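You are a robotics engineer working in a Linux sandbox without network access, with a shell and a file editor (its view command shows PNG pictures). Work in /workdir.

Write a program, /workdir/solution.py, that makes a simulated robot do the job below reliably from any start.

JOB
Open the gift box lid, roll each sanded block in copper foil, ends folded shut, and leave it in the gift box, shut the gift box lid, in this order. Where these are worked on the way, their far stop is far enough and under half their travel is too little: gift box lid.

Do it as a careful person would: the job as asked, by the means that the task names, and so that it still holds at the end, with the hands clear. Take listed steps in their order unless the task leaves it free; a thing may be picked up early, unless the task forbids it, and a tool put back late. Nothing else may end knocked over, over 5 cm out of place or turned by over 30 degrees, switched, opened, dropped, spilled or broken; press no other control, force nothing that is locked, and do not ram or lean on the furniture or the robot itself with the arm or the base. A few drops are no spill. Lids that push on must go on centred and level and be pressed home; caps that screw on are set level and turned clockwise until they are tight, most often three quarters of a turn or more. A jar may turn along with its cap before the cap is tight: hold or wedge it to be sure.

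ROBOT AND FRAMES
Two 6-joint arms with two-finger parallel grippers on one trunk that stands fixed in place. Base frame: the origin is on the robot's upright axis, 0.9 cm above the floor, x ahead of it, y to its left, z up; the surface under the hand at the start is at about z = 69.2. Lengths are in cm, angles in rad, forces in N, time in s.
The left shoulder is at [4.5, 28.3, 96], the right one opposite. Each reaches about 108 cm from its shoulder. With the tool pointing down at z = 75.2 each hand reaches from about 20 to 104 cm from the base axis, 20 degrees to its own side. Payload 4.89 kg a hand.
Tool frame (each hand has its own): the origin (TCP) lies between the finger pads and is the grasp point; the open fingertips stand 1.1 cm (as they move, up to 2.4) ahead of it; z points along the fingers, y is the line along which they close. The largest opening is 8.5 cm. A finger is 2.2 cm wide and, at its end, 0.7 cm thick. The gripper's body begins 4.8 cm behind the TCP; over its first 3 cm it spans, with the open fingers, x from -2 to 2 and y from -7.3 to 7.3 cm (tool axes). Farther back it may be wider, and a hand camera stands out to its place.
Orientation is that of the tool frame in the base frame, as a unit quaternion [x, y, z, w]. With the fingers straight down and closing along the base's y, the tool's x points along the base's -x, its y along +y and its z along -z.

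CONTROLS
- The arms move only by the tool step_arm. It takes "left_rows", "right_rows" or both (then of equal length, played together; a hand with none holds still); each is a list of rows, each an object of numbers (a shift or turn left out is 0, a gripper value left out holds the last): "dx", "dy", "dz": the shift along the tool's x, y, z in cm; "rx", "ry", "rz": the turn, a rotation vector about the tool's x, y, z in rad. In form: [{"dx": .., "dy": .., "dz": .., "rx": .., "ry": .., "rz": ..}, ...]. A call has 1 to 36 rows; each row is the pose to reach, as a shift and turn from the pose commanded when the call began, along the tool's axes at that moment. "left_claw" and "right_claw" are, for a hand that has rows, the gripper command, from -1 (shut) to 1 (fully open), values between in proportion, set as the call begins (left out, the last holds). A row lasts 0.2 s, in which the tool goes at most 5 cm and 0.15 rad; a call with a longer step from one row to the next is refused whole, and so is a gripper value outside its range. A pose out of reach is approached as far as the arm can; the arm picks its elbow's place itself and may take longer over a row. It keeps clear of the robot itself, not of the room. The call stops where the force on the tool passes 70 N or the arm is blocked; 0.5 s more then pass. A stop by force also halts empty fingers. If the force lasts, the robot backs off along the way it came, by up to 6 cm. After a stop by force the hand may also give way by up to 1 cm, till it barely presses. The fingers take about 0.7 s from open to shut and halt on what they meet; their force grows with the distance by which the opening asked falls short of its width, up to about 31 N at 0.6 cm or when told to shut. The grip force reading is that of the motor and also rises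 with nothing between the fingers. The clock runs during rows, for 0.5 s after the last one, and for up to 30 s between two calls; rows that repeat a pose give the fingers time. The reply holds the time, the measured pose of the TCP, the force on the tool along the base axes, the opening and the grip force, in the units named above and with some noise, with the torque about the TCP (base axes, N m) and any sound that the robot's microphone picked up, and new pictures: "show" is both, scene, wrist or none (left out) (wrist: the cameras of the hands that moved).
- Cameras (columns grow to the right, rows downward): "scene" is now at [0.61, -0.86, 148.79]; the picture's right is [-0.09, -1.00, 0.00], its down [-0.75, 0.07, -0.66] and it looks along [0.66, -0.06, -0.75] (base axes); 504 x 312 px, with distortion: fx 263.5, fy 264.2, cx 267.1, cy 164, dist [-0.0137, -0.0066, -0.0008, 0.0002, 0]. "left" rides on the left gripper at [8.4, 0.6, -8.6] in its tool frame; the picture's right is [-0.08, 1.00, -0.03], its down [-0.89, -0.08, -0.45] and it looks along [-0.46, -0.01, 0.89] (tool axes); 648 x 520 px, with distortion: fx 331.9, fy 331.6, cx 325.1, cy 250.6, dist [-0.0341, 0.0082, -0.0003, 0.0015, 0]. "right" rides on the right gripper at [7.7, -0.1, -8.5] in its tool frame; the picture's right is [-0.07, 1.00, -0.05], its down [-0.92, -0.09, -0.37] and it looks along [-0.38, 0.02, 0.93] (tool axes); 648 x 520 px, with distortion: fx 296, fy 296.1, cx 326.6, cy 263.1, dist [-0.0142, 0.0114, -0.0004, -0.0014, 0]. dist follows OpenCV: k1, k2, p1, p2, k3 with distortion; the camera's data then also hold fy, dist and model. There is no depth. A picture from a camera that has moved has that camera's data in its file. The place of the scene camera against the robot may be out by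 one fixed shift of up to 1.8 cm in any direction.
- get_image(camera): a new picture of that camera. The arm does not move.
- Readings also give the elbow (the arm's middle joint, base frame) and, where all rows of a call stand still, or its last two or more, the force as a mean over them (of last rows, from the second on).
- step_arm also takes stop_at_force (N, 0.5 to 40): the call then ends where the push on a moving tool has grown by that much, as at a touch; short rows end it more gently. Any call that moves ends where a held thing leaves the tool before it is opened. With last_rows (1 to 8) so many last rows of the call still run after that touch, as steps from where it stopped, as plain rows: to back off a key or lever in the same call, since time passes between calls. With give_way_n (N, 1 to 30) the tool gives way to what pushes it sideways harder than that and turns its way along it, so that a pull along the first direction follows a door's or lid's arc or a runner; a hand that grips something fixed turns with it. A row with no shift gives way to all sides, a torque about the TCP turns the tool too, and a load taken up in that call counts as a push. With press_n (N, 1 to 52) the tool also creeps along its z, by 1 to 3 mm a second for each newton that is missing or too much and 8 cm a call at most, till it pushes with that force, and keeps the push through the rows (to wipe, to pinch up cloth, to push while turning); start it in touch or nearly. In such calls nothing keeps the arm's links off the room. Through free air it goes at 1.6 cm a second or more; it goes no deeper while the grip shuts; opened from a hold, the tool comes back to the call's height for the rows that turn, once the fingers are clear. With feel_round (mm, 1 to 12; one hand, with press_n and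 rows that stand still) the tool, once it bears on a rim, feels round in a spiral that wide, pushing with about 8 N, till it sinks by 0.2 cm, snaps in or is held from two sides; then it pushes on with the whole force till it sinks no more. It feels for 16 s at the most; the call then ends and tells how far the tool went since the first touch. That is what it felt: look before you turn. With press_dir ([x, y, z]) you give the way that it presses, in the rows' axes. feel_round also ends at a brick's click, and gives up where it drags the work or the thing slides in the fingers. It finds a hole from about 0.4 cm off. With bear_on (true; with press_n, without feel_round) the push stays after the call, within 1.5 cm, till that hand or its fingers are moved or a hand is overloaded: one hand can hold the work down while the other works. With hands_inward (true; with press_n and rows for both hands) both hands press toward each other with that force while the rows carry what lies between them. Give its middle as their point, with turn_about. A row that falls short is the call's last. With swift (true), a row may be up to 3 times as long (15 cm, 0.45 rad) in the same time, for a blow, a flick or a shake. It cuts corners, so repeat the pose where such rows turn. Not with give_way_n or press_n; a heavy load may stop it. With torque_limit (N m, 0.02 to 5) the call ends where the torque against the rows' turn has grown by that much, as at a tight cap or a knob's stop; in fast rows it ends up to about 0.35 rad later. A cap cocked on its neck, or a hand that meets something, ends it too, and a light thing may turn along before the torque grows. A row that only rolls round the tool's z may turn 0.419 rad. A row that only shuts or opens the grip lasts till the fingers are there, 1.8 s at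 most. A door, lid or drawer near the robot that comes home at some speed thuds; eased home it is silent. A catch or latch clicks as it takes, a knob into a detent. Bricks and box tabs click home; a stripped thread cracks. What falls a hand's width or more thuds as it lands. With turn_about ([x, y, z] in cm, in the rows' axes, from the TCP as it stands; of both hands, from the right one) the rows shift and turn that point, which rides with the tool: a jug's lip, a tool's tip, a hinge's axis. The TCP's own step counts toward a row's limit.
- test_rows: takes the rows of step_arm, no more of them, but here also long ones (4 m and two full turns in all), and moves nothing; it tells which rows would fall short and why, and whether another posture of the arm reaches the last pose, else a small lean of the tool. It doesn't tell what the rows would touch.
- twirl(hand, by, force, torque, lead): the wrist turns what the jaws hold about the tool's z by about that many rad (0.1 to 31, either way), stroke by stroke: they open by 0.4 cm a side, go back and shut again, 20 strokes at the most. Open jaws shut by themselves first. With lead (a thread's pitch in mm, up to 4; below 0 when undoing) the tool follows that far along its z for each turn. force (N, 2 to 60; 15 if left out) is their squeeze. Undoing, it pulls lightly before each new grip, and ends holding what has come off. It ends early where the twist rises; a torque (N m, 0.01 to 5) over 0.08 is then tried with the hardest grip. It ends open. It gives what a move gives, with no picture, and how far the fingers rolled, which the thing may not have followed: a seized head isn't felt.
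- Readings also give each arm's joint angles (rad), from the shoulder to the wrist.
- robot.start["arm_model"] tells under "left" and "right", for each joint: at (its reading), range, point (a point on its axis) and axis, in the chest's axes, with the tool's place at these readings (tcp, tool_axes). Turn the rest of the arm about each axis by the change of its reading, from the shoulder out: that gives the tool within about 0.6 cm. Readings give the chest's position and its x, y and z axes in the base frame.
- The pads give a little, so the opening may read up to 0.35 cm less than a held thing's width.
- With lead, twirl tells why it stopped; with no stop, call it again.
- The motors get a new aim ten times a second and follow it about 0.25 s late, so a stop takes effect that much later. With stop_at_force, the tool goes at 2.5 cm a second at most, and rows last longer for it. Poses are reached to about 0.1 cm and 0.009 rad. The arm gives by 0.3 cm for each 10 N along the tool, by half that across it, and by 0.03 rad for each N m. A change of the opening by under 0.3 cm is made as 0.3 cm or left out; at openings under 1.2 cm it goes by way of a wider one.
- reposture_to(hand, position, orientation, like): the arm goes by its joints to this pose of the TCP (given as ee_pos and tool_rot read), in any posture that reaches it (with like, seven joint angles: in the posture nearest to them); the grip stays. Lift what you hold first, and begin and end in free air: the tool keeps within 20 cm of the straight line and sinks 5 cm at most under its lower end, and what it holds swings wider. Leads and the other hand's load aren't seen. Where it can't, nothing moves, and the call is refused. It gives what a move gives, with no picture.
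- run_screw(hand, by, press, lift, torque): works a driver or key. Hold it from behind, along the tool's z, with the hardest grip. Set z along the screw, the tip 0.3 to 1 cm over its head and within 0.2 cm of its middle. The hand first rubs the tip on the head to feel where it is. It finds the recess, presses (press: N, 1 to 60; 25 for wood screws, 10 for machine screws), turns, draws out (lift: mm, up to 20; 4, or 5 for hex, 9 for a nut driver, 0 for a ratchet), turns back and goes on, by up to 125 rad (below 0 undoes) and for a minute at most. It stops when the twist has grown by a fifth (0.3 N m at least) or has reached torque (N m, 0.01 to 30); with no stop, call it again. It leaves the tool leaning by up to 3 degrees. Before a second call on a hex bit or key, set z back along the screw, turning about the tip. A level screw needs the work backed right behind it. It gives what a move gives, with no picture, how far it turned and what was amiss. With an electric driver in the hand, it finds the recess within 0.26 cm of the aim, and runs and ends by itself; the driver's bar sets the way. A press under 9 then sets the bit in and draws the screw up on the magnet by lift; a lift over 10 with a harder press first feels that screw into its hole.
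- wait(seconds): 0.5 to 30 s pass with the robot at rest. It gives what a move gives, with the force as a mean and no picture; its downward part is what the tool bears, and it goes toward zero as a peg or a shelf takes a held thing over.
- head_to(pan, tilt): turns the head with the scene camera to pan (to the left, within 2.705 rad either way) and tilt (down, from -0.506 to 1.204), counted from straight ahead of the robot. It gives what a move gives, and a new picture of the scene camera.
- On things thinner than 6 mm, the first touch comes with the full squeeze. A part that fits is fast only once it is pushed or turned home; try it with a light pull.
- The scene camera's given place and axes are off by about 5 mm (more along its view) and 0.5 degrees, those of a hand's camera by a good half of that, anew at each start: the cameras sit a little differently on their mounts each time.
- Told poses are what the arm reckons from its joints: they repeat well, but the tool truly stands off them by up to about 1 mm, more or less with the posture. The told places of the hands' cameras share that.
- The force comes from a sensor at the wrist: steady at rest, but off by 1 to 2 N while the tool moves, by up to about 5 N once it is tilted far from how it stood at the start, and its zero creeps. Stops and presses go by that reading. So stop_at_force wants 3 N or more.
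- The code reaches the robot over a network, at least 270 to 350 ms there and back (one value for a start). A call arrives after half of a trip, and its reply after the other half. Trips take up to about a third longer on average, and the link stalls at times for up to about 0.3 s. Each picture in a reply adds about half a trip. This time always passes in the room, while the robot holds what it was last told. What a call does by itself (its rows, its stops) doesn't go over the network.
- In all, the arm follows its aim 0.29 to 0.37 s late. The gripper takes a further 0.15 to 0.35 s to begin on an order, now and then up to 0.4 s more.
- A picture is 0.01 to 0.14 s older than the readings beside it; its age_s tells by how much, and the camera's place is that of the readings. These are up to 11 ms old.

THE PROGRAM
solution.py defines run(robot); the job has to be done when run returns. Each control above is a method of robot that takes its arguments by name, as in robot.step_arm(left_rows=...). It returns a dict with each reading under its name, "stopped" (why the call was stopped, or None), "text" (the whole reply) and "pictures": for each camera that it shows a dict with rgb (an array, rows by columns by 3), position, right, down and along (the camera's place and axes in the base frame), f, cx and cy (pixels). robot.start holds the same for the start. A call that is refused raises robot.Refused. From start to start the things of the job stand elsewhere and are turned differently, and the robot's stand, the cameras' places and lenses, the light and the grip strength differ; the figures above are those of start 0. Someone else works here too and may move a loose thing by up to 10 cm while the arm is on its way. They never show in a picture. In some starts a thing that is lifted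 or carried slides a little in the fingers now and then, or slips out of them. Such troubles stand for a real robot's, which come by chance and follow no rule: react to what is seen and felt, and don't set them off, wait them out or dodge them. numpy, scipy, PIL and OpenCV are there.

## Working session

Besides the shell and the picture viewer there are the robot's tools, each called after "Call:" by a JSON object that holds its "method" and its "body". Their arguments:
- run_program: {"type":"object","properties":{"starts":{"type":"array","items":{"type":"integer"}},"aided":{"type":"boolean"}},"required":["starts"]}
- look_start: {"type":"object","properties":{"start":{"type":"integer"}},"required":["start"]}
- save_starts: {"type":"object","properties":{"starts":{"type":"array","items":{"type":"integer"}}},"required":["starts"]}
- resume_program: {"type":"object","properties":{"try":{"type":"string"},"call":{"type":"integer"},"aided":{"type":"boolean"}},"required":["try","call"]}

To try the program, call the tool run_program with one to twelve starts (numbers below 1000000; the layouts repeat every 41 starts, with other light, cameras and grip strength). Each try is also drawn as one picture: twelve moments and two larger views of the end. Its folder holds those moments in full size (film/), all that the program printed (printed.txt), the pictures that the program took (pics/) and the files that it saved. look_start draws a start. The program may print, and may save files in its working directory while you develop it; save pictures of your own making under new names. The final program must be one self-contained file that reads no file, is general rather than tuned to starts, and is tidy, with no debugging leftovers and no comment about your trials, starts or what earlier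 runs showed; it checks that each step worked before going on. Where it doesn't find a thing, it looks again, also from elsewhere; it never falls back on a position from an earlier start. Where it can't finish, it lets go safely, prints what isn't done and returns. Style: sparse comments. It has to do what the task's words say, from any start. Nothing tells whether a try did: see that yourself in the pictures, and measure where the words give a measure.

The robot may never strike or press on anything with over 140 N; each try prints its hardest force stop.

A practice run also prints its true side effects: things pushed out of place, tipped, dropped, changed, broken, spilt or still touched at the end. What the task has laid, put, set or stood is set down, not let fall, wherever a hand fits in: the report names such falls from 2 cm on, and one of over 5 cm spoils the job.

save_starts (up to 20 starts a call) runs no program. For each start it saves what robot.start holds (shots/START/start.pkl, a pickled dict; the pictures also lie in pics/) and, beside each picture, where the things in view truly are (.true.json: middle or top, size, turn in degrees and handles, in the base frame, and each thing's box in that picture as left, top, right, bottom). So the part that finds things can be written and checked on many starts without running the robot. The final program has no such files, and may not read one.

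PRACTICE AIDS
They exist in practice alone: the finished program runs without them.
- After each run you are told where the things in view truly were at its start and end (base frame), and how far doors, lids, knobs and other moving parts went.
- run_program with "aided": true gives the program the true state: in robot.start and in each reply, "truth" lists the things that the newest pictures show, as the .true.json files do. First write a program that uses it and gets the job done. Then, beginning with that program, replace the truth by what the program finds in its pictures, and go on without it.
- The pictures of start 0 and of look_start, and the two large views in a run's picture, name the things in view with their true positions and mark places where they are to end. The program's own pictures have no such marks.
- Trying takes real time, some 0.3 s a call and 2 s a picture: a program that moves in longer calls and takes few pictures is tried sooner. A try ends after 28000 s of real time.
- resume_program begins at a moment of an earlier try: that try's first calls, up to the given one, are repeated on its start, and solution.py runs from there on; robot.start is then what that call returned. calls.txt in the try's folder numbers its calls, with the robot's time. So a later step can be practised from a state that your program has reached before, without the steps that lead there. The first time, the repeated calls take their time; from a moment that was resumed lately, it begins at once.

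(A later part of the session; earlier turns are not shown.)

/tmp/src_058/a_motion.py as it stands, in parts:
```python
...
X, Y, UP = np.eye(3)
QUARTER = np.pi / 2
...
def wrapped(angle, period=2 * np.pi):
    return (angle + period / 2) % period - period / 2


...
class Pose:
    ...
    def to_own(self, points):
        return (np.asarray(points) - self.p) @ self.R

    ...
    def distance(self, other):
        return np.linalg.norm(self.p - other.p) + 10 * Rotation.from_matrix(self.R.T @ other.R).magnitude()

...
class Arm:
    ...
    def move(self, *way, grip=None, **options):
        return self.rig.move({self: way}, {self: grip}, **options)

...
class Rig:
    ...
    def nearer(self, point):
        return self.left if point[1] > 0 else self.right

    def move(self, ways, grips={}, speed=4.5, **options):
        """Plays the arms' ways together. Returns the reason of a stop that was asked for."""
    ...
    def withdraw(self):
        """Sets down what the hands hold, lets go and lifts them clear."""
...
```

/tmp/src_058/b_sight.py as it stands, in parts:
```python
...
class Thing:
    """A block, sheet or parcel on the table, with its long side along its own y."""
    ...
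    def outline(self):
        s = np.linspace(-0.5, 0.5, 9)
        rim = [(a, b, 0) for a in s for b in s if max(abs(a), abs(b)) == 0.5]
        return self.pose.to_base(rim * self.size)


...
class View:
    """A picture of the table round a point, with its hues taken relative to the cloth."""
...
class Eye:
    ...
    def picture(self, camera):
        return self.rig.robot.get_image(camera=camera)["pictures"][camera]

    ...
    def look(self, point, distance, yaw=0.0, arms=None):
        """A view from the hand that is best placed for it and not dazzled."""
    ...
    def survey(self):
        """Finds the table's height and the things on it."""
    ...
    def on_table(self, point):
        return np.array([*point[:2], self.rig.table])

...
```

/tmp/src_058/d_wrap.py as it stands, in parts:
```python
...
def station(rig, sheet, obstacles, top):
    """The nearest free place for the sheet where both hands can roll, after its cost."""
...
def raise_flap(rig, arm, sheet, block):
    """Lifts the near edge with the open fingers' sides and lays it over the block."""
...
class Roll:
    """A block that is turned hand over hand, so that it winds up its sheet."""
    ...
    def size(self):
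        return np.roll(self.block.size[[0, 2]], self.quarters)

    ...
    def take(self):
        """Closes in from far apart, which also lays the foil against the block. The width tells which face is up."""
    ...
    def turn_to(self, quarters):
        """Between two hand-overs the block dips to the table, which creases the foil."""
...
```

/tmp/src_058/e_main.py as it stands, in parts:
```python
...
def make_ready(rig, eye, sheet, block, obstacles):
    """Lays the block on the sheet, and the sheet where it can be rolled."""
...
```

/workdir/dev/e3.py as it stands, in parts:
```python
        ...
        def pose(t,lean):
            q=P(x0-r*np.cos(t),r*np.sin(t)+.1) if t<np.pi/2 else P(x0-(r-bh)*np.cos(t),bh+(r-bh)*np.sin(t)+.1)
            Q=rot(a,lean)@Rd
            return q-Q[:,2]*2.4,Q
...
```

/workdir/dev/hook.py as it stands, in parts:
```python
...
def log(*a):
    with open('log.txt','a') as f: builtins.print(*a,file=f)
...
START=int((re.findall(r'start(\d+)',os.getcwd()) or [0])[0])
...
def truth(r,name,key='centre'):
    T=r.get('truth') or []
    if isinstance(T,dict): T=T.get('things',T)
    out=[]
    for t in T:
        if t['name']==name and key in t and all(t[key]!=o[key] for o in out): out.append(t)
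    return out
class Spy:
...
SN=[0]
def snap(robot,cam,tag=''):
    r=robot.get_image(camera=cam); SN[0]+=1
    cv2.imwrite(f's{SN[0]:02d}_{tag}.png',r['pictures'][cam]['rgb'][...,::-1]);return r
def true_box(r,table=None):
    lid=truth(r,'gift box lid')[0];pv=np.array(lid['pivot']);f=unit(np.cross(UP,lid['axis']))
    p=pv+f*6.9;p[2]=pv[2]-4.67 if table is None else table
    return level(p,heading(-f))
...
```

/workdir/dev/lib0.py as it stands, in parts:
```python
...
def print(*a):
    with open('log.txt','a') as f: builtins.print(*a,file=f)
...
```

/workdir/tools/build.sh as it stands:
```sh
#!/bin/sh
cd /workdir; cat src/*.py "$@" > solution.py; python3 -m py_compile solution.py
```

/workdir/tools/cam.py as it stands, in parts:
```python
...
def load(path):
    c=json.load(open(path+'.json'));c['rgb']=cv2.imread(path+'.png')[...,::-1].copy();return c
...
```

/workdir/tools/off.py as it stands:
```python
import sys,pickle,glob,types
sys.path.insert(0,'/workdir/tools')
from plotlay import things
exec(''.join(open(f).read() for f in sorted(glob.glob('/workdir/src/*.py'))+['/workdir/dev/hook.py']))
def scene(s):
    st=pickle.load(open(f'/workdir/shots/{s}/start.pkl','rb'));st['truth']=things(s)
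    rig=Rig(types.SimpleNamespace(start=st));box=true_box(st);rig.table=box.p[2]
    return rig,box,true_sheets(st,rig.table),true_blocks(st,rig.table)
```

```bash
cd /workdir && cat tools/data.py | head -60; ls runs/058_start1049 | head -80 | tr '\n' ' '; python3 - <<'E'
import pickle,glob
for f in sorted(glob.glob('runs/058_start1049/s*_tube.pkl'))[:1]+sorted(glob.glob('runs/058_start1049/s*_tube.pkl'))[-1:]:
    d=pickle.load(open(f,'rb'));T=d[1]
    if isinstance(T,dict): T=T.get('things',T)
    for t in T:
        if 'foil' in t['name'] or 'block' in t['name']: print(f[-14:],t)
E
```

```text
import sys;sys.path.insert(0,'/workdir/tools')
from off import *
def wrist(tag,runs='05[3-9]'):
    for f in sorted(glob.glob(f'/workdir/runs/{runs}_*/s*_{tag}.pkl')):
        c,T,name,p,R,table=pickle.load(open(f,'rb'));c={k:np.array(v) if isinstance(v,list) else v for k,v in c.items()}
        c['rgb']=cv2.imread(f[:-3]+'png')[...,::-1].copy()
        point=p+R[:,2]*(table-p[2])/R[2,2]
        yield f[14:-4],c,{'truth':T},point
def scenes():
    for s in sorted(int(d.split('/')[-1]) for d in glob.glob('/workdir/shots/*')):
        rig,box,sh,bl=scene(s);yield s,rig.robot.start['pictures']['scene'],rig,box,sh,bl
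def calibrated(tag,runs='05[3-9]'):
    cache={}
    for f,c,T,pt in wrist(tag,runs):
        run=f.split('/')[0];key=run,round(float(c['f']),2)
        if run not in cache:
            cache[run]=1;eq={}
            for g in sorted(glob.glob(f'/workdir/runs/{run}/s*.pkl'))[:14]:
                k,TT,name,p,R,table=pickle.load(open(g,'rb'));k={a:np.array(v) if isinstance(v,list) else v for a,v in k.items()};k['rgb']=cv2.imread(g[:-3]+'png')[...,::-1].copy()
                q=p+R[:,2]*(table-p[2])/R[2,2];v=View(k,q);TT={'truth':TT}
                for tr,mask,h in((true_sheets(TT,table),v.copper,.1),(true_blocks(TT,table),v.wood,1.8)):
                    for m in v.things(mask,h,34,.1):
                        for t in tr:
                            if np.linalg.norm(m.pose.p-t.pose.p)<1.3 and abs(m.size-t.size).max()<.7:
                                r=(m.pose.p-v.camera.p);J=np.c_[np.eye(2),r[:2]/-r[2]]@v.camera.R
                                e=eq.setdefault((run,round(float(k['f']),2)),[]);e+=list(np.c_[J,(t.pose.p-m.pose.p)[:2]])
                                if h<1:e.append(np.r_[v.camera.R[2]*19/-r[2],19-m.size[1]])
            for kk,e in eq.items():
                e=np.vstack([e,np.c_[np.eye(3)*.1,np.zeros(3)]]);cache[kk]=np.linalg.lstsq(e[:,:3],e[:,3],rcond=None)[0]
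        if key in cache:
            c['position']=c['position']+np.column_stack([c[k] for k in('right','down','along')])@cache[key];yield f,c,T,pt
calls.txt film film.png log.txt pics printed.txt s01_cal.pkl s01_cal.png s02_cal.pkl s02_cal.png s03_cal.pkl s03_cal.png s04_cal.pkl s04_cal.png s05_cal.pkl s05_cal.png s06_cal.pkl s06_cal.png s07_sheet.pkl s07_sheet.png s08_sheet.pkl s08_sheet.png s09_block.pkl s09_block.png s10_block.pkl s10_block.png s11_box.pkl s11_box.png s12_box.pkl s12_box.png s13_box.pkl s13_box.png s14_sheet.pkl s14_sheet.png s15_block.pkl s15_block.png s16_sheet.pkl s16_sheet.png s17_block.pkl s17_block.png s18_sheet.pkl s18_sheet.png s19_block.pkl s19_block.png s20_flap.pkl s20_flap.png s21_tube.pkl s21_tube.png s22_tube.pkl s22_tube.png s23_box.pkl s23_box.png s24_box.pkl s24_box.png s25_sheet.pkl s25_sheet.png s26_block.pkl s26_block.png s27_sheet.pkl s27_sheet.png s28_block.pkl s28_block.png s29_sheet.pkl s29_sheet.png s30_block.pkl s30_block.png s31_flap.pkl s31_flap.png s32_tube.pkl s32_tube.png s33_tube.pkl s33_tube.png s34_tube.pkl s34_tube.png s35_tube.pkl s35_tube.png s36_box.pkl s36_box.png s37_box.pkl s37_box.png 9/s21_tube.pkl {'name': 'copper foil sheet', 'centre': [50.7, 13.4, 70.4], 'corners': [[54.1, 5.1, 69.8], [54.3, 21.0, 69.9], [50.8, 23.1, 70.8], [47.6, 3.1, 70.5]], 'top_z': 72.2, 'own_corners': [[51.4, 23.1, 71.4], [49.2, 5.6, 70.9], [47.6, 3.1, 70.5], [53.6, 20.4, 69.4]], 'lies_open': 0.29}
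9/s21_tube.pkl {'name': 'copper foil sheet', 'centre': [37.9, -7.2, 69.3], 'corners': [[44.7, -18.0, 69.6], [47.8, 0.7, 69.6], [31.1, 3.5, 69.6], [28.0, -15.2, 69.6]], 'top_z': 69.6, 'own_corners': [[31.1, 3.5, 69.6], [28.0, -15.2, 69.6], [44.7, -18.0, 69.6], [47.8, 0.7, 69.6]], 'lies_open': 1.0}
9/s21_tube.pkl {'name': 'sanded block', 'centre': [50.6, 13.6, 70.4], 'size': [11.5, 2.5, 1.7], 'yaw': 81.0, 'tilt': 2, 'foot_top_z': [69.4, 71.3]}
9/s21_tube.pkl {'name': 'sanded block', 'centre': [57.2, -24.0, 70.1], 'size': [11.5, 2.5, 1.7], 'yaw': 38.0, 'tilt': 0, 'foot_top_z': [69.3, 71.0]}
9/s35_tube.pkl {'name': 'copper foil sheet', 'centre': [74.9, -1.3, 71.4], 'corners': [[77.8, -8.1, 74.3], [76.0, 4.3, 71.0], [72.9, 4.8, 70.9], [73.5, -7.3, 71.3]], 'top_z': 75.4, 'own_corners': [[74.9, 4.8, 71.3], [75.8, -7.8, 72.1], [75.9, -8.1, 74.5], [72.9, 4.8, 70.9]], 'lies_open': 0.15}
9/s35_tube.pkl {'name': 'copper foil sheet', 'centre': [50.5, -6.1, 70.7], 'corners': [[54.4, 0.2, 70.0], [51.9, 2.8, 71.7], [46.3, -9.4, 72.2], [51.1, -10.8, 70.9]], 'top_z': 73.4, 'own_corners': [[51.6, -0.3, 69.3], [47.4, -10.3, 70.4], [47.4, -10.9, 69.6], [52.1, 2.3, 71.2]], 'lies_open': 0.19}
9/s35_tube.pkl {'name': 'sanded block', 'centre': [75.1, -1.5, 70.8], 'size': [11.5, 2.5, 1.7], 'yaw': 91.0, 'tilt': 0, 'foot_top_z': [69.9, 71.7]}
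9/s35_tube.pkl {'name': 'sanded block', 'centre': [51.0, -4.8, 70.4], 'size': [11.5, 2.5, 1.7], 'yaw': -104.0, 'tilt': 2, 'foot_top_z': [69.4, 71.5]}
```

```bash
cd /workdir && ls runs/058_start16 | grep -E "flap|tube" | grep png | tr '\n' ' '; python3 - <<'E'
import cv2,numpy as np,glob
fs=['runs/058_start1049/s31_flap.png','runs/058_start1049/s32_tube.png',sorted(glob.glob('runs/058_start16/s*_flap.png'))[0],sorted(glob.glob('runs/058_start16/s*_tube.png'))[0]]
ims=[cv2.imread(f)[40:360,100:560] for f in fs]
ims=[cv2.resize(i,None,fx=1.5,fy=1.5) for i in ims]
cv2.imwrite('/tmp/m.png',np.vstack([np.hstack(ims[:2]),np.hstack(ims[2:])]))
E
```

```text
s27_flap.png s28_tube.png s29_tube.png s41_flap.png s42_tube.png s43_tube.png 
```

View /tmp/m.png

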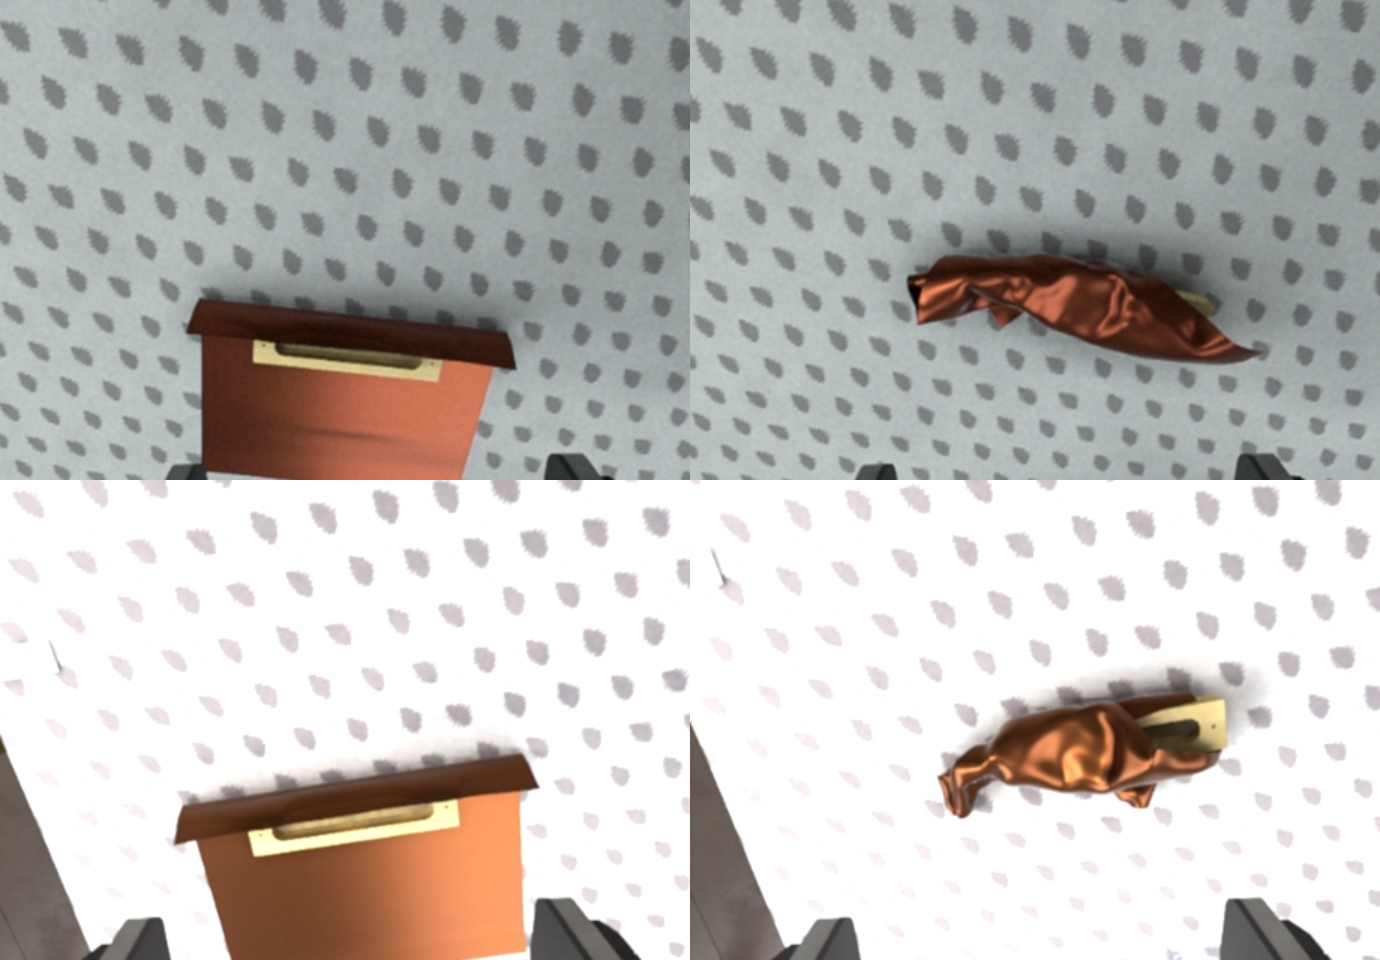

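```bash
cd /workdir && cat > dev/t_roll.py <<'E'
# quick flap+roll test (aided)
import pickle
LIDLOG=False
V=START//41
def state(rig,frame,tag,cams=('left','right')):
    b=s=None
    for c in cams:
        p=snap(rig.robot,c,'q'+tag+c[0])
        for t in truth(p,'sanded block'):
            if np.linalg.norm(t['centre']-frame.p)<8: b=t
        for t in truth(p,'copper foil sheet'):
            if np.linalg.norm(t['centre']-frame.p)<9: s=t
    o=f'Q {tag} w{rig.left.opening} {rig.right.opening}'
    if b: o+=f" b{np.round(frame.to_own(b['centre']),1)} yaw{wrapped(np.radians(b['yaw'])-QUARTER-frame.yaw,np.pi):.2f} t{b['tilt']}"
    if b and s:
        c=frame.to_own(s['own_corners'])-frame.to_own(b['centre']);o+=' c'+' '.join(str(np.round(k,1)) for k in c)
    log(re.sub(' +',' ',o).replace('[ ','['))
def watch(rig,roll):
    _mv=Rig.move
    def mv(ways,grips={},speed=4.5,**k):
        import sys
        f=sys._getframe(1)
        while f.f_code.co_name in('move','both','travel','touch'): f=f.f_back
        try: return _mv(rig,ways,grips,speed,**k)
        finally:
            if WATCH and roll.quarters<WATCH: state(rig,roll.frame,f.f_code.co_name[:4]+str(roll.quarters))
    rig.move=mv
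WATCH=3
def setup(robot):
    robot=Spy(robot);rig=Rig(robot);eye=Eye(rig)
    _find=eye.find
    eye.find=lambda kind,*a:None if kind is View.boxes else _find(kind,*a)
    sheets,blocks,_=eye.survey()
    r=robot.start if truth(robot.start,'gift box lid') else robot.get_image(camera='scene')
    box=Thing(true_box(r,rig.table),(14,20,0))
    opts=[]
    for s in sheets:
        for b in blocks:
            ob=np.vstack([t.outline() for t in [box,*sheets,*blocks] if t is not s and t is not b])
            opts.append((station(rig,s,ob,eye.top)[0]+.01*b.distance(s.pose.p),s,b,ob))
    return (rig,eye,*min(opts,key=lambda o:o[0])[1:])
def final(rig,eye,pose,tag='tube'):
    v=eye.look(eye.on_table(pose.p),18);r=rig.robot.last;name=list(r['pictures'])[0];arm=getattr(rig,name);SN[0]+=1
    cv2.imwrite(f's{SN[0]:02d}_{tag}.png',v.picture['rgb'][...,::-1])
    pickle.dump(({k:x for k,x in v.picture.items() if k!='rgb'},r.get('truth'),name,arm.pose.p,arm.pose.R,rig.table),open(f's{SN[0]:02d}_{tag}.pkl','wb'))
    state(rig,pose,'END'+tag,[name])
def test(robot):
    rig,eye,sheet,block,ob=setup(robot)
    sheet,block=make_ready(rig,eye,sheet,block,ob)
    frame=raise_flap(rig,rig.nearer(sheet.pose.p),sheet,block)
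    final(rig,eye,frame,'flap')
    roll=Roll(rig,frame,block);log('Q holder',roll.holder.name,block.size);watch(rig,roll)
    try: roll.take();roll.turn_to(4);a=roll.holder;a.move(3,a.goal+UP*2,a.goal+UP*9,grip=roll.size[0]+1.5)
    except Trouble: del rig.move;rig.withdraw()
    final(rig,eye,roll.frame)
def run(robot):
    try: test(robot)
    except Exception:
        import traceback;log('RAISE CRASH',traceback.format_exc())
E
tools/build.sh dev/hook.py dev/t_roll.py
```

```text
(no output)
```

Call:
{"method": "run_program", "body": {"starts": [1,3,5,7,9,10,12,14,16,18,20,24], "aided": true}}

```text
start 1: the program ran to its end; ended at 216 s after 108 calls; force stops 0; side effects: none; picture: runs/059_start1/film.png
truly, at the start (base frame, cm): gift box lid middle [79.0, 1.0, 75.8], turned to -0.0 degrees (shut 0.0, open 175.0); gift box top [78.9, 1.1, 70.7], turned 47.0 degrees; copper foil sheet middle [55.3, 16.1, 70.5], its own corners [[47.8, 26.4, 70.7], [46.0, 7.4, 70.7], [62.8, 5.8, 70.7], [64.7, 24.7, 70.7]], 100% lying open; copper foil sheet middle [53.1, -6.8, 70.5], its own corners [[45.6, 3.5, 70.7], [43.8, -15.4, 70.7], [60.6, -17.1, 70.7], [62.5, 1.8, 70.7]], 100% lying open; sanded block middle [68.3, 28.1, 71.3], turned -20.0 degrees; sanded block middle [79.8, -19.8, 71.3], turned -154.0 degrees
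truly, at the end (base frame, cm): gift box lid middle [79.0, 1.0, 75.8], turned to -0.0 degrees (shut 0.0, open 175.0); gift box top [78.9, 1.1, 70.7], turned 47.0 degrees; copper foil sheet middle [53.0, 16.3, 71.7], its own corners [[55.1, 24.6, 72.3], [53.1, 7.5, 72.3], [52.5, 7.0, 70.4], [54.4, 25.8, 70.5]], 23% lying open; copper foil sheet middle [53.1, -6.8, 70.5], its own corners [[45.6, 3.5, 70.7], [43.8, -15.4, 70.7], [60.6, -17.1, 70.7], [62.5, 1.8, 70.7]], 100% lying open; sanded block middle [79.8, -19.8, 71.3], turned -154.0 degrees; gift box middle [79.0, 1.0, 72.8], turned 47.0 degrees
truly, parts that move: gift box lid turns from 0 (shut) to 175 (open) degrees: -0 at the start, -0 to -0 on the way, -0 at the end

start 3: the program ran to its end; ended at 184 s after 98 calls; force stops 0; side effects: none; picture: runs/059_start3/film.png
truly, at the start (base frame, cm): gift box lid middle [86.8, -10.1, 75.1], turned to -0.0 degrees (shut 0.0, open 175.0); gift box top [86.7, -10.1, 70.0], turned 62.0 degrees; copper foil sheet middle [61.1, 5.3, 69.8], its own corners [[52.3, 14.5, 70.0], [52.9, -4.5, 70.0], [69.9, -3.9, 70.0], [69.3, 15.1, 70.0]], 100% lying open; copper foil sheet middle [61.8, -17.7, 69.8], its own corners [[53.1, -8.4, 70.0], [53.6, -27.4, 70.0], [70.6, -26.9, 70.0], [70.0, -7.9, 70.0]], 100% lying open; sanded block middle [73.7, 14.5, 70.6], turned -109.0 degrees; sanded block middle [74.0, -25.8, 70.6], turned -91.0 degrees
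truly, at the end (base frame, cm): gift box lid middle [86.8, -10.1, 75.1], turned to -0.0 degrees (shut 0.0, open 175.0); gift box top [86.7, -10.1, 70.0], turned 62.0 degrees; copper foil sheet middle [58.3, 5.5, 70.8], its own corners [[59.0, 14.1, 71.8], [59.1, -3.4, 71.6], [61.0, -3.8, 69.8], [59.9, 15.2, 69.8]], 25% lying open; copper foil sheet middle [61.8, -17.7, 69.8], its own corners [[53.1, -8.4, 70.0], [53.6, -27.4, 70.0], [70.6, -26.9, 70.0], [70.0, -7.9, 70.0]], 100% lying open; sanded block middle [74.0, -25.8, 70.6], turned -91.0 degrees; gift box middle [86.9, -10.2, 72.1], turned 62.0 degrees
truly, parts that move: gift box lid turns from 0 (shut) to 175 (open) degrees: -0 at the start, -0 to -0 on the way, -0 at the end

start 5: the program ran to its end; ended at 213 s after 101 calls; force stops 0; side effects: none; picture: runs/059_start5/film.png
truly, at the start (base frame, cm): gift box lid middle [91.1, 21.0, 76.1], turned to -0.0 degrees (shut 0.0, open 175.0); gift box top [91.1, 20.9, 71.0], turned -176.0 degrees; copper foil sheet middle [64.3, 30.6, 70.8], its own corners [[54.5, 38.7, 71.0], [57.4, 19.9, 71.0], [74.1, 22.5, 71.0], [71.2, 41.3, 71.0]], 100% lying open; copper foil sheet middle [67.8, 7.9, 70.8], its own corners [[58.0, 16.0, 71.0], [60.9, -2.8, 71.0], [77.7, -0.2, 71.0], [74.8, 18.5, 71.0]], 100% lying open; sanded block middle [90.8, 49.2, 71.6], turned -150.0 degrees; sanded block middle [83.1, -4.8, 71.6], turned 87.0 degrees
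truly, at the end (base frame, cm): gift box lid middle [91.1, 21.0, 76.1], turned to -0.0 degrees (shut 0.0, open 175.0); gift box top [91.1, 20.9, 71.0], turned -176.0 degrees; copper foil sheet middle [64.3, 30.6, 70.8], its own corners [[54.5, 38.7, 71.0], [57.4, 19.9, 71.0], [74.1, 22.5, 71.0], [71.2, 41.3, 71.0]], 100% lying open; copper foil sheet middle [59.7, 6.7, 71.9], its own corners [[58.8, 15.4, 73.1], [61.0, -2.4, 72.7], [61.5, -2.7, 70.7], [58.8, 16.0, 70.7]], 26% lying open; sanded block middle [60.2, 6.8, 71.8], turned -81.0 degrees; gift box middle [91.1, 21.1, 73.1], turned -176.0 degrees
truly, parts that move: gift box lid turns from 0 (shut) to 175 (open) degrees: -0 at the start, -0 to -0 on the way, -0 at the end

start 7: the program ran to its end; ended at 280 s after 143 calls; force stops 0; side effects: none; picture: runs/059_start7/film.png
truly, at the start (base frame, cm): gift box lid middle [85.6, -3.3, 75.5], turned to -0.0 degrees (shut 0.0, open 175.0); gift box top [85.6, -3.4, 70.5], turned -146.0 degrees; copper foil sheet middle [62.9, 16.1, 70.2], its own corners [[54.5, 25.6, 70.5], [54.4, 6.6, 70.5], [71.3, 6.5, 70.5], [71.5, 25.5, 70.5]], 100% lying open; copper foil sheet middle [62.8, -6.9, 70.2], its own corners [[54.4, 2.7, 70.5], [54.3, -16.3, 70.5], [71.2, -16.5, 70.5], [71.4, 2.5, 70.5]], 100% lying open; sanded block middle [80.4, 21.6, 71.0], turned 20.0 degrees; sanded block middle [82.2, -18.8, 71.0], turned -173.0 degrees
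truly, at the end (base frame, cm): gift box lid middle [86.2, -3.0, 75.5], turned to -0.0 degrees (shut 0.0, open 175.0); gift box top [86.2, -3.1, 70.5], turned -146.0 degrees; copper foil sheet middle [62.9, 16.1, 70.2], its own corners [[54.5, 25.6, 70.5], [54.4, 6.6, 70.5], [71.3, 6.5, 70.5], [71.5, 25.5, 70.5]], 100% lying open; copper foil sheet middle [58.1, -7.1, 71.4], its own corners [[59.0, 2.0, 72.2], [58.5, -16.3, 72.6], [58.6, -16.6, 70.2], [59.0, 2.3, 70.2]], 25% lying open; sanded block middle [80.4, 21.6, 71.0], turned 20.0 degrees; sanded block middle [58.5, -7.0, 71.3], turned -91.0 degrees; gift box middle [86.1, -2.9, 72.5], turned -146.0 degrees
truly, parts that move: gift box lid turns from 0 (shut) to 175 (open) degrees: -0 at the start, -0 to -0 on the way, -0 at the end

start 9: the program ran to its end; ended at 208 s after 98 calls; force stops 0; side effects: none; picture: runs/059_start9/film.png
truly, at the start (base frame, cm): gift box lid middle [75.5, 20.4, 75.9], turned to -0.0 degrees (shut 0.0, open 175.0); gift box top [75.6, 20.4, 70.8], turned -68.0 degrees; copper foil sheet middle [54.2, 21.9, 70.6], its own corners [[44.2, 29.7, 70.8], [47.6, 11.0, 70.8], [64.3, 14.1, 70.8], [60.9, 32.8, 70.8]], 100% lying open; copper foil sheet middle [58.4, -0.7, 70.6], its own corners [[48.3, 7.1, 70.8], [51.7, -11.6, 70.8], [68.4, -8.6, 70.8], [65.0, 10.1, 70.8]], 100% lying open; sanded block middle [53.8, 35.5, 71.5], turned -3.0 degrees; sanded block middle [77.7, -3.5, 71.5], turned 34.0 degrees; gift box middle [75.4, 20.3, 72.9], turned -68.0 degrees
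truly, at the end (base frame, cm): gift box lid middle [75.5, 20.4, 75.9], turned to -0.0 degrees (shut 0.0, open 175.0); gift box top [75.6, 20.4, 70.8], turned -68.0 degrees; copper foil sheet middle [54.2, 21.9, 70.6], its own corners [[44.2, 29.7, 70.8], [47.6, 11.0, 70.8], [64.3, 14.1, 70.8], [60.9, 32.8, 70.8]], 100% lying open; copper foil sheet middle [55.8, -0.7, 71.9], its own corners [[55.3, 6.3, 70.6], [57.1, -10.0, 73.1], [56.9, -8.8, 70.6], [52.7, 9.1, 72.1]], 26% lying open; sanded block middle [53.8, 35.5, 71.5], turned -3.0 degrees; sanded block middle [56.0, -1.0, 71.9], turned -80.0 degrees; gift box middle [75.4, 20.3, 72.9], turned -68.0 degrees
truly, parts that move: gift box lid turns from 0 (shut) to 175 (open) degrees: -0 at the start, -0 to -0 on the way, -0 at the end

start 10: the program ran to its end; ended at 198 s after 98 calls; force stops 0; side effects: none; picture: runs/059_start10/film.png
truly, at the start (base frame, cm): gift box lid middle [72.3, 15.7, 75.1], turned to -0.0 degrees (shut 0.0, open 175.0); gift box top [72.4, 15.7, 70.0], turned -115.0 degrees; copper foil sheet middle [47.3, 26.9, 69.8], its own corners [[36.7, 34.0, 70.0], [41.5, 15.6, 70.0], [57.9, 19.8, 70.0], [53.2, 38.2, 70.0]], 100% lying open; copper foil sheet middle [53.1, 4.6, 69.8], its own corners [[42.5, 11.7, 70.0], [47.2, -6.7, 70.0], [63.7, -2.5, 70.0], [59.0, 15.9, 70.0]], 100% lying open; sanded block middle [73.1, 31.2, 70.6], turned 11.0 degrees; sanded block middle [69.7, -6.7, 70.6], turned 39.0 degrees; gift box middle [72.2, 15.8, 72.1], turned -115.0 degrees
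truly, at the end (base frame, cm): gift box lid middle [73.6, 16.2, 75.1], turned to -0.0 degrees (shut 0.0, open 175.0); copper foil sheet middle [47.3, 26.9, 69.8], its own corners [[36.7, 34.0, 70.0], [41.5, 15.6, 70.0], [57.9, 19.8, 70.0], [53.2, 38.2, 70.0]], 100% lying open; copper foil sheet middle [50.4, 4.2, 70.8], its own corners [[49.0, 12.9, 72.3], [53.5, -4.3, 71.6], [54.0, -4.5, 69.7], [48.6, 13.7, 69.7]], 25% lying open; sanded block middle [73.1, 31.2, 70.6], turned 11.0 degrees; gift box middle [73.5, 16.3, 72.1], turned -113.0 degrees
truly, parts that move: gift box lid turns from 0 (shut) to 175 (open) degrees: -0 at the start, -0 to -0 on the way, -0 at the end

start 12: the program ran to its end; ended at 194 s after 98 calls; force stops 0; side effects: none; picture: runs/059_start12/film.png
truly, at the start (base frame, cm): gift box lid middle [72.8, 9.7, 75.7], turned to -0.0 degrees (shut 0.0, open 175.0); gift box top [72.9, 9.6, 70.7], turned -96.0 degrees; copper foil sheet middle [51.3, 19.0, 70.4], its own corners [[41.6, 27.2, 70.7], [44.2, 8.4, 70.7], [61.0, 10.7, 70.7], [58.4, 29.5, 70.7]], 100% lying open; copper foil sheet middle [54.4, -3.8, 70.4], its own corners [[44.8, 4.5, 70.7], [47.3, -14.4, 70.7], [64.1, -12.1, 70.7], [61.6, 6.7, 70.7]], 100% lying open; sanded block middle [58.2, 38.9, 71.3], turned -159.0 degrees; sanded block middle [76.4, -12.3, 71.3], turned -163.0 degrees
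truly, at the end (base frame, cm): gift box lid middle [73.0, 9.3, 75.7], turned to -0.0 degrees (shut 0.0, open 175.0); gift box top [73.1, 9.3, 70.7], turned -95.0 degrees; copper foil sheet middle [51.3, 19.0, 70.4], its own corners [[41.6, 27.2, 70.7], [44.2, 8.4, 70.7], [61.0, 10.7, 70.7], [58.4, 29.5, 70.7]], 100% lying open; copper foil sheet middle [51.7, -4.3, 71.5], its own corners [[50.3, 4.7, 72.6], [53.3, -13.0, 72.8], [53.5, -13.6, 70.5], [50.7, 5.1, 70.4]], 26% lying open; sanded block middle [58.2, 38.9, 71.3], turned -159.0 degrees; gift box middle [72.9, 9.3, 72.7], turned -95.0 degrees
truly, parts that move: gift box lid turns from 0 (shut) to 175 (open) degrees: -0 at the start, -0 to -0 on the way, -0 at the end

start 14: the program ran to its end; ended at 195 s after 98 calls; force stops 0; side effects: none; picture: runs/059_start14/film.png
truly, at the start (base frame, cm): gift box lid middle [75.3, -16.2, 75.5], turned to -0.0 degrees (shut 0.0, open 175.0); gift box top [75.4, -16.2, 70.4], turned -113.0 degrees; copper foil sheet middle [57.5, 5.1, 70.2], its own corners [[50.9, 16.0, 70.4], [47.5, -2.7, 70.4], [64.1, -5.8, 70.4], [67.6, 12.9, 70.4]], 100% lying open; copper foil sheet middle [53.4, -17.5, 70.2], its own corners [[46.8, -6.6, 70.4], [43.3, -25.3, 70.4], [60.0, -28.4, 70.4], [63.5, -9.8, 70.4]], 100% lying open; sanded block middle [80.6, 13.7, 71.0], turned 64.0 degrees; sanded block middle [69.1, -33.7, 71.0], turned 71.0 degrees; gift box middle [75.2, -16.2, 72.4], turned -113.0 degrees
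truly, at the end (base frame, cm): gift box lid middle [75.3, -16.2, 75.5], turned to -0.0 degrees (shut 0.0, open 175.0); gift box top [75.4, -16.2, 70.4], turned -113.0 degrees; copper foil sheet middle [55.0, 5.6, 71.2], its own corners [[57.0, 14.6, 71.9], [53.0, -3.0, 72.2], [53.3, -4.1, 70.1], [57.5, 14.0, 70.1]], 24% lying open; copper foil sheet middle [53.4, -17.5, 70.2], its own corners [[46.8, -6.6, 70.4], [43.3, -25.3, 70.4], [60.0, -28.4, 70.4], [63.5, -9.8, 70.4]], 100% lying open; sanded block middle [69.1, -33.7, 71.0], turned 71.0 degrees; gift box middle [75.2, -16.2, 72.4], turned -113.0 degrees
truly, parts that move: gift box lid turns from 0 (shut) to 175 (open) degrees: -0 at the start, -0 to -0 on the way, -0 at the end

start 16: the program ran to its end; ended at 235 s after 111 calls; force stops 0; side effects: none; picture: runs/059_start16/film.png
truly, at the start (base frame, cm): gift box lid middle [61.3, 4.0, 75.7], turned to -0.0 degrees (shut 0.0, open 175.0); gift box top [61.4, 4.0, 70.6], turned -123.0 degrees; copper foil sheet middle [34.8, 13.2, 70.3], its own corners [[25.3, 21.6, 70.6], [27.5, 2.7, 70.6], [44.3, 4.7, 70.6], [42.1, 23.6, 70.6]], 100% lying open; copper foil sheet middle [37.5, -9.7, 70.3], its own corners [[28.0, -1.2, 70.6], [30.2, -20.1, 70.6], [47.0, -18.2, 70.6], [44.8, 0.7, 70.6]], 100% lying open; sanded block middle [48.7, 21.9, 71.1], turned 65.0 degrees; sanded block middle [56.8, -16.9, 71.1], turned -105.0 degrees; gift box middle [61.2, 4.1, 72.6], turned -123.0 degrees
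truly, at the end (base frame, cm): gift box lid middle [61.9, 6.8, 75.7], turned to -0.0 degrees (shut 0.0, open 175.0); gift box top [62.0, 6.8, 70.6], turned -128.0 degrees; copper foil sheet middle [34.8, 13.2, 70.3], its own corners [[25.3, 21.6, 70.6], [27.5, 2.7, 70.6], [44.3, 4.7, 70.6], [42.1, 23.6, 70.6]], 100% lying open; copper foil sheet middle [50.6, -15.8, 72.0], its own corners [[49.5, -8.8, 72.6], [51.4, -22.8, 73.9], [55.0, -22.8, 71.8], [48.4, -6.0, 71.2]], 25% lying open; sanded block middle [48.7, 21.9, 71.1], turned 65.0 degrees; sanded block middle [50.7, -15.2, 72.2], turned 98.0 degrees; gift box middle [61.9, 6.9, 72.6], turned -128.0 degrees; red cradle middle [74.7, -70.4, 80.5], turned -102.0 degrees
truly, parts that move: gift box lid turns from 0 (shut) to 175 (open) degrees: -0 at the start, -0 to -0 on the way, -0 at the end

start 18: the program ran to its end; ended at 186 s after 101 calls; force stops 0; side effects: none; picture: runs/059_start18/film.png
truly, at the start (base frame, cm): gift box lid middle [80.7, -0.4, 76.5], turned to -0.0 degrees (shut 0.0, open 175.0); gift box top [80.8, -0.4, 71.5], turned -99.0 degrees; copper foil sheet middle [66.5, 15.4, 71.2], its own corners [[59.8, 26.3, 71.5], [56.5, 7.6, 71.5], [73.2, 4.6, 71.5], [76.5, 23.3, 71.5]], 100% lying open; copper foil sheet middle [62.5, -7.2, 71.2], its own corners [[55.8, 3.6, 71.5], [52.5, -15.1, 71.5], [69.2, -18.1, 71.5], [72.5, 0.6, 71.5]], 100% lying open; sanded block middle [83.6, 17.0, 72.1], turned 152.0 degrees; sanded block middle [73.1, -23.4, 72.1], turned 57.0 degrees; gift box middle [80.6, -0.3, 73.5], turned -99.0 degrees
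truly, at the end (base frame, cm): gift box lid middle [80.5, -1.7, 76.5], turned to -0.0 degrees (shut 0.0, open 175.0); gift box top [80.6, -1.7, 71.5], turned -99.0 degrees; copper foil sheet middle [66.5, 15.4, 71.2], its own corners [[59.8, 26.3, 71.5], [56.5, 7.6, 71.5], [73.2, 4.6, 71.5], [76.5, 23.3, 71.5]], 100% lying open; copper foil sheet middle [55.5, -5.9, 72.3], its own corners [[57.4, 2.9, 73.4], [54.6, -14.8, 73.6], [54.7, -15.3, 71.2], [56.9, 3.5, 71.2]], 27% lying open; sanded block middle [83.6, 17.0, 72.1], turned 152.0 degrees; sanded block middle [56.0, -6.2, 72.3], turned -100.0 degrees; gift box middle [80.4, -1.7, 73.5], turned -99.0 degrees
truly, parts that move: gift box lid turns from 0 (shut) to 175 (open) degrees: -0 at the start, -0 to -0 on the way, -0 at the end

start 20: the program ran to its end; ended at 198 s after 91 calls; force stops 0; side effects: none; picture: runs/059_start20/film.png
truly, at the start (base frame, cm): gift box lid middle [71.9, 6.6, 75.3], turned to -0.0 degrees (shut 0.0, open 175.0); gift box top [72.0, 6.6, 70.2], turned -83.0 degrees; copper foil sheet middle [49.5, 20.6, 70.0], its own corners [[40.7, 29.8, 70.2], [41.3, 10.8, 70.2], [58.2, 11.4, 70.2], [57.6, 30.4, 70.2]], 100% lying open; copper foil sheet middle [50.3, -2.4, 70.0], its own corners [[41.5, 6.9, 70.2], [42.1, -12.1, 70.2], [59.1, -11.6, 70.2], [58.4, 7.4, 70.2]], 100% lying open; sanded block middle [55.8, 35.5, 70.8], turned -14.0 degrees; sanded block middle [65.9, -14.5, 70.8], turned 0.0 degrees
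truly, at the end (base frame, cm): gift box lid middle [71.9, 6.6, 75.3], turned to -0.0 degrees (shut 0.0, open 175.0); gift box top [72.0, 6.6, 70.2], turned -83.0 degrees; copper foil sheet middle [49.5, 20.6, 70.0], its own corners [[40.7, 29.8, 70.2], [41.3, 10.8, 70.2], [58.2, 11.4, 70.2], [57.6, 30.4, 70.2]], 100% lying open; copper foil sheet middle [51.9, -2.0, 71.3], its own corners [[50.3, 4.5, 76.8], [52.4, -10.6, 70.6], [60.4, -9.4, 72.3], [56.1, 9.0, 71.1]], 64% lying open; sanded block middle [55.8, 35.5, 70.8], turned -14.0 degrees; sanded block middle [51.2, -0.5, 70.9], turned -85.0 degrees; gift box middle [71.8, 6.6, 72.3], turned -83.0 degrees
truly, parts that move: gift box lid turns from 0 (shut) to 175 (open) degrees: -0 at the start, -0 to -0 on the way, -0 at the end

start 24: the program ran to its end; ended at 184 s after 86 calls; force stops 0; side effects: none; picture: runs/059_start24/film.png
truly, at the start (base frame, cm): gift box lid middle [59.9, -1.8, 74.7], turned to -0.0 degrees (shut 0.0, open 175.0); gift box top [60.0, -1.8, 69.6], turned -116.0 degrees; copper foil sheet middle [41.6, 15.4, 69.3], its own corners [[34.8, 26.2, 69.6], [31.7, 7.5, 69.6], [48.4, 4.7, 69.6], [51.6, 23.4, 69.6]], 100% lying open; copper foil sheet middle [37.9, -7.2, 69.3], its own corners [[31.1, 3.5, 69.6], [28.0, -15.2, 69.6], [44.7, -18.0, 69.6], [47.8, 0.7, 69.6]], 100% lying open; sanded block middle [60.7, 23.3, 70.1], turned 102.0 degrees; sanded block middle [57.2, -24.0, 70.1], turned 38.0 degrees
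truly, at the end (base frame, cm): gift box lid middle [59.9, -1.8, 74.7], turned to -0.0 degrees (shut 0.0, open 175.0); gift box top [60.0, -1.8, 69.6], turned -116.0 degrees; copper foil sheet middle [50.2, 15.5, 70.2], its own corners [[51.8, 24.9, 70.2], [48.7, 7.4, 69.6], [52.9, 4.8, 70.4], [59.1, 22.6, 69.6]], 62% lying open; copper foil sheet middle [37.9, -7.2, 69.3], its own corners [[31.1, 3.5, 69.6], [28.0, -15.2, 69.6], [44.7, -18.0, 69.6], [47.8, 0.7, 69.6]], 100% lying open; sanded block middle [48.2, 16.3, 70.6], turned 80.0 degrees; sanded block middle [57.2, -24.0, 70.1], turned 38.0 degrees; gift box middle [59.8, -1.7, 71.6], turned -116.0 degrees
truly, parts that move: gift box lid turns from 0 (shut) to 175 (open) degrees: -0 at the start, -0 to -0 on the way, -0 at the end
```

```bash
cd /workdir; for s in 20 24 9 3; do echo "== $s"; grep -E "^Q|RAISE" runs/059_start$s/log.txt | head -12 | tail -11| cut -c1-170; done; for d in runs/059_*; do echo $d $(grep -E " take [LR]1 " $d/log.txt | cut -c1-90); done
```

```text
== 20
Q holder right [ 2.46 11.38  1.8 ]
Q take0 w8.48 8.03 b[0.2 0. 0.9] yaw-0.00 t0 c[-1. 9.5 2.3] [-1.1 -9.4 2.3] [11.5 -9.5 -0.6] [11.6 9.6 -0.6]
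Q take0 w8.48 8.03 b[0.2 0. 0.9] yaw-0.00 t0 c[-1. 9.5 2.3] [-1.1 -9.4 2.3] [11.5 -9.5 -0.6] [11.6 9.6 -0.6]
Q take0 w8.48 2.6 b[0.2 0.2 0.9] yaw-0.11 t1 c[-0.9 9.2 2.3] [-2.1 -9.5 2.5] [12.4 -8.7 -0.7] [11.1 10.3 -0.6]
Q smoo0 w8.48 2.65 b[1.3 0.3 3.2] yaw-0.06 t46 c[1.4 9.3 1.7] [0.4 -9.5 3.1] [11. -8.9 -2.9] [9.8 10. -2.9]
Q smoo0 w8.48 2.65 b[1.2 1.8 2.9] yaw-0.04 t45 c[-0.4 7.4 1.3] [1.8 -10.2 -0.1] [11.3 -8.9 -2.6] [7.3 9.6 -2.6]
Q hand0 w4.81 2.65 b[1.2 1.8 2.9] yaw-0.04 t45 c[-0.3 7.4 1.3] [1.8 -10.2 0. ] [11.3 -9.1 -2.7] [7.6 9.5 -2.6]
Q hand0 w1.79 2.6 b[1.4 1.8 3.1] yaw-0.06 t45 c[-0.4 7.2 2.5] [1.5 -10.3 -0.4] [10.7 -10. -2.8] [8.5 8.9 -2.9]
Q hand0 w1.87 3.72 b[1.7 1.8 3.1] yaw-0.07 t33 c[-0.7 7.2 2.3] [1.1 -10.3 -0.3] [10.5 -10.1 -2.9] [8.4 8.8 -3. ]
Q hand1 w1.85 5.51 b[0.9 1.8 2.5] yaw-0.00 t104 c[2. 6.9 1.2] [0.3 -10.2 -1.7] [9. -8.5 -1.7] [4.1 9.8 -1.8]
Q hand1 w0.65 2.0 b[1.4 1.8 2.1] yaw0.08 t43 c[3.9 5.8 0.4] [1.1 -10.5 -0.3] [9.2 -8.2 -1.3] [3. 9.8 -1.3]
== 24
Q holder left [ 2.46 11.4   1.8 ]
Q take0 w8.0 0.0 b[0.1 -0.1 0.9] yaw-0.01 t0 c[-0.9 9.5 2.3] [-1. -9.4 2.3] [10.8 -9.3 0.1] [11.7 9.5 -0.6]
Q take0 w8.0 0.0 b[0.1 -0.1 0.9] yaw-0.01 t0 c[-0.9 9.5 2.3] [-1. -9.4 2.3] [10.8 -9.3 0.1] [11.7 9.5 -0.6]
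Q take0 w2.52 0.0 b[0.1 -0.2 0.9] yaw0.02 t1 c[-1.3 9.5 2.5] [-0.4 -9.2 2.5] [10.8 -8.7 1.5] [12.1 9.9 -0.7]
Q smoo0 w2.52 8.52 b[1.2 -0.1 3.2] yaw0.02 t45 c[1.1 9.5 2.3] [1.7 -9.2 1.6] [9.9 -8.9 -1.8] [10.1 10. -2.9]
Q smoo0 w2.52 8.52 b[1.2 -0.1 3.2] yaw0.02 t45 c[1.8 9. 1.2] [1.8 -9. 0.3] [9.2 -9.8 -2.5] [10.5 9. -3. ]
Q hand0 w2.52 4.84 b[1.2 -0.1 3.2] yaw0.02 t45 c[1.8 9. 1.1] [1.7 -9. 0.4] [9.2 -9.8 -2.5] [10.5 9. -3. ]
Q hand0 w2.52 1.73 b[1. -0.1 3.3] yaw0.02 t46 c[1.5 9.2 1.7] [2.3 -8.5 0.7] [9. -10.1 -2.6] [10.9 8.8 -3.1]
Q hand0 w3.79 1.73 b[1.3 -0.1 3.4] yaw0.00 t46 c[1.4 9. 2.4] [2.1 -8.6 0.5] [8.9 -10.2 -2.6] [11.1 8.5 -3.3]
RAISE a pose is out of reach
Q hand1 w5.52 1.73 b[0.7 -0.1 2.4] yaw-0.03 t106 c[2.7 9.1 -0.2] [1.7 -8.5 -1.6] [6.4 -10.7 -1.6] [10. 7.8 -2.1]
== 9
Q holder right [ 2.79 12.9   1.8 ]
Q take0 w8.53 7.99 b[-0.1 0. 1. ] yaw0.01 t0 c[-3.2 9.5 2.2] [-3. -9.4 2.3] [11.5 -9.4 -0.7] [11.5 9.6 -0.6]
Q take0 w8.53 7.99 b[-0.1 0. 1. ] yaw0.01 t0 c[-3.2 9.5 2.3] [-3. -9.4 2.3] [11.5 -9.4 -0.7] [11.5 9.6 -0.7]
Q take0 w8.53 2.83 b[0.1 0.2 1. ] yaw0.01 t0 c[-2.2 9.2 2.6] [-1.4 -9.4 2.6] [12.3 -9.3 -0.6] [11.8 9.7 -0.6]
Q smoo0 w8.53 2.81 b[1.2 0.1 3.4] yaw-0.01 t46 c[0.4 9.4 2.8] [1.3 -9.3 2.2] [9.8 -10. -3.1] [10.6 8.9 -3. ]
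Q smoo0 w8.53 2.81 b[1.3 0.1 3.4] yaw-0.01 t46 c[1.5 9.1 1.2] [1.4 -9. 0.9] [10.1 -9.3 -3. ] [9.7 9.7 -3. ]
Q hand0 w4.83 2.81 b[1.3 0.1 3.4] yaw-0.01 t46 c[1.5 9.1 1.3] [1.4 -9. 0.9] [10.1 -9.3 -3. ] [9.7 9.7 -3. ]
Q hand0 w2.0 2.83 b[1.3 0.2 3.4] yaw-0.01 t46 c[-0.3 9.1 2.4] [1.5 -9.1 1.1] [10.7 -7.8 -3.1] [8. 10.9 -3.3]
Q hand0 w1.97 4.13 b[1.3 0.2 3.4] yaw-0.01 t44 c[-0.2 9. 2.7] [1.3 -9.2 1.2] [10.8 -7.9 -3.1] [8.1 10.9 -3.3]
Q hand1 w1.97 5.81 b[1. 0.2 3.2] yaw-0.01 t133 c[2.1 9.1 0.5] [1. -8.9 -1.3] [6.7 -8.3 -3. ] [4.9 10.6 -3.1]
Q hand1 w1.97 2.97 b[1.2 0.2 3.3] yaw0.01 t134 c[2.3 9. 0.4] [1.4 -9.1 -0.8] [7. -7.9 -3.1] [4.2 10.8 -3.2]
== 3
Q holder left [ 2.46 11.38  1.8 ]
Q take0 w8.03 0.0 b[0.1 0.2 0.9] yaw-0.00 t0 c[-0.9 9.4 2.3] [-0.7 -9.5 2.2] [11.6 -9.5 -0.6] [11.7 9.5 -0.6]
Q take0 w8.03 0.0 b[0.1 0.2 0.9] yaw-0.00 t0 c[-0.9 9.4 2.3] [-0.7 -9.5 2.2] [11.6 -9.5 -0.6] [11.7 9.5 -0.6]
Q take0 w2.5 0.0 b[0.1 0.2 0.9] yaw-0.00 t0 c[-0.7 9.3 2.5] [-0.2 -9.3 2.5] [12.3 -9.6 -0.5] [12.4 9.4 -0.5]
Q smoo0 w2.5 8.51 b[1.2 0.1 3.3] yaw-0.00 t45 c[1.5 9.3 1.9] [1.5 -9.4 1.7] [10.9 -9.3 -2.9] [10.6 9.7 -2.9]
Q smoo0 w2.5 8.51 b[1.2 0.1 3.3] yaw-0.00 t45 c[1.6 8.6 -0.2] [1.8 -9.2 1.4] [10.9 -9. -2.9] [10.3 9.9 -2.9]
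Q hand0 w2.5 4.83 b[1.2 0.1 3.3] yaw-0.00 t45 c[1.5 8.6 -0.2] [1.8 -9.2 1.4] [10.9 -9. -2.9] [10.3 9.9 -2.9]
Q hand0 w2.5 1.82 b[1.3 0.1 3.3] yaw-0.00 t46 c[1.5 8.8 0.5] [1.8 -9. 0.8] [10.8 -9.2 -2.9] [10.5 9.7 -3. ]
Q hand0 w3.78 1.79 b[1.3 0.1 3.3] yaw-0.00 t44 c[1.4 8.8 0.3] [1.8 -9. 0.8] [10.9 -9.2 -2.9] [10.6 9.7 -3. ]
Q hand1 w5.47 1.73 b[1.2 0.1 3.4] yaw-0.00 t136 c[0.4 8.7 -1.6] [1.2 -8.8 -1.8] [8.4 -9.2 -3.1] [8. 9.8 -3.1]
Q hand1 w2.59 1.73 b[1.2 0.1 3.4] yaw-0.00 t136 c[0.7 8.8 -1.8] [1.2 -8.8 -1.9] [8.6 -9.2 -3.3] [8.2 9.8 -3.3]
runs/059_start1 65 [138] take L1 p[53.42 18.99 73.14] f[0 0 1] w2.68
runs/059_start10 55 [124] take L1 p[50.09 6.57 72.38] f[0 -0 2] w2.81
runs/059_start12 55 [115] take R1 p[52.25 -6.71 73.06] f[-0 0 1] w2.8
runs/059_start14 55 [117] take L1 p[55.68 8.09 72.77] f[-0 -0 0] w2.71
runs/059_start16 69 [161] take R1 p[49.16 -19.42 72.97] f[-12 0 4] w2.49
runs/059_start18 55 [111] take R1 p[59.55 -9.56 73.86] f[1 0 -0] w2.72
runs/059_start20 62 [144] take R1 p[49.56 -5.06 72.65] f[-4 -0 2] w2.6
runs/059_start24 62 [143] take L1 p[47.45 19.03 71.96] f[0 0 -1] w2.52
runs/059_start3 55 [109] take L1 p[58.43 7.7 72.48] f[-0 -1 1] w2.5
runs/059_start5 55 [128] take L1 p[65.07 10.21 73.44] f[0 -0 1] w2.81
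runs/059_start7 97 [197] take R1 p[60.41 -9.45 72.87] f[-0 -0 1] w2.69
runs/059_start9 55 [126] take R1 p[56.49 -3.8 73.24] f[1 -0 0] w2.83
```

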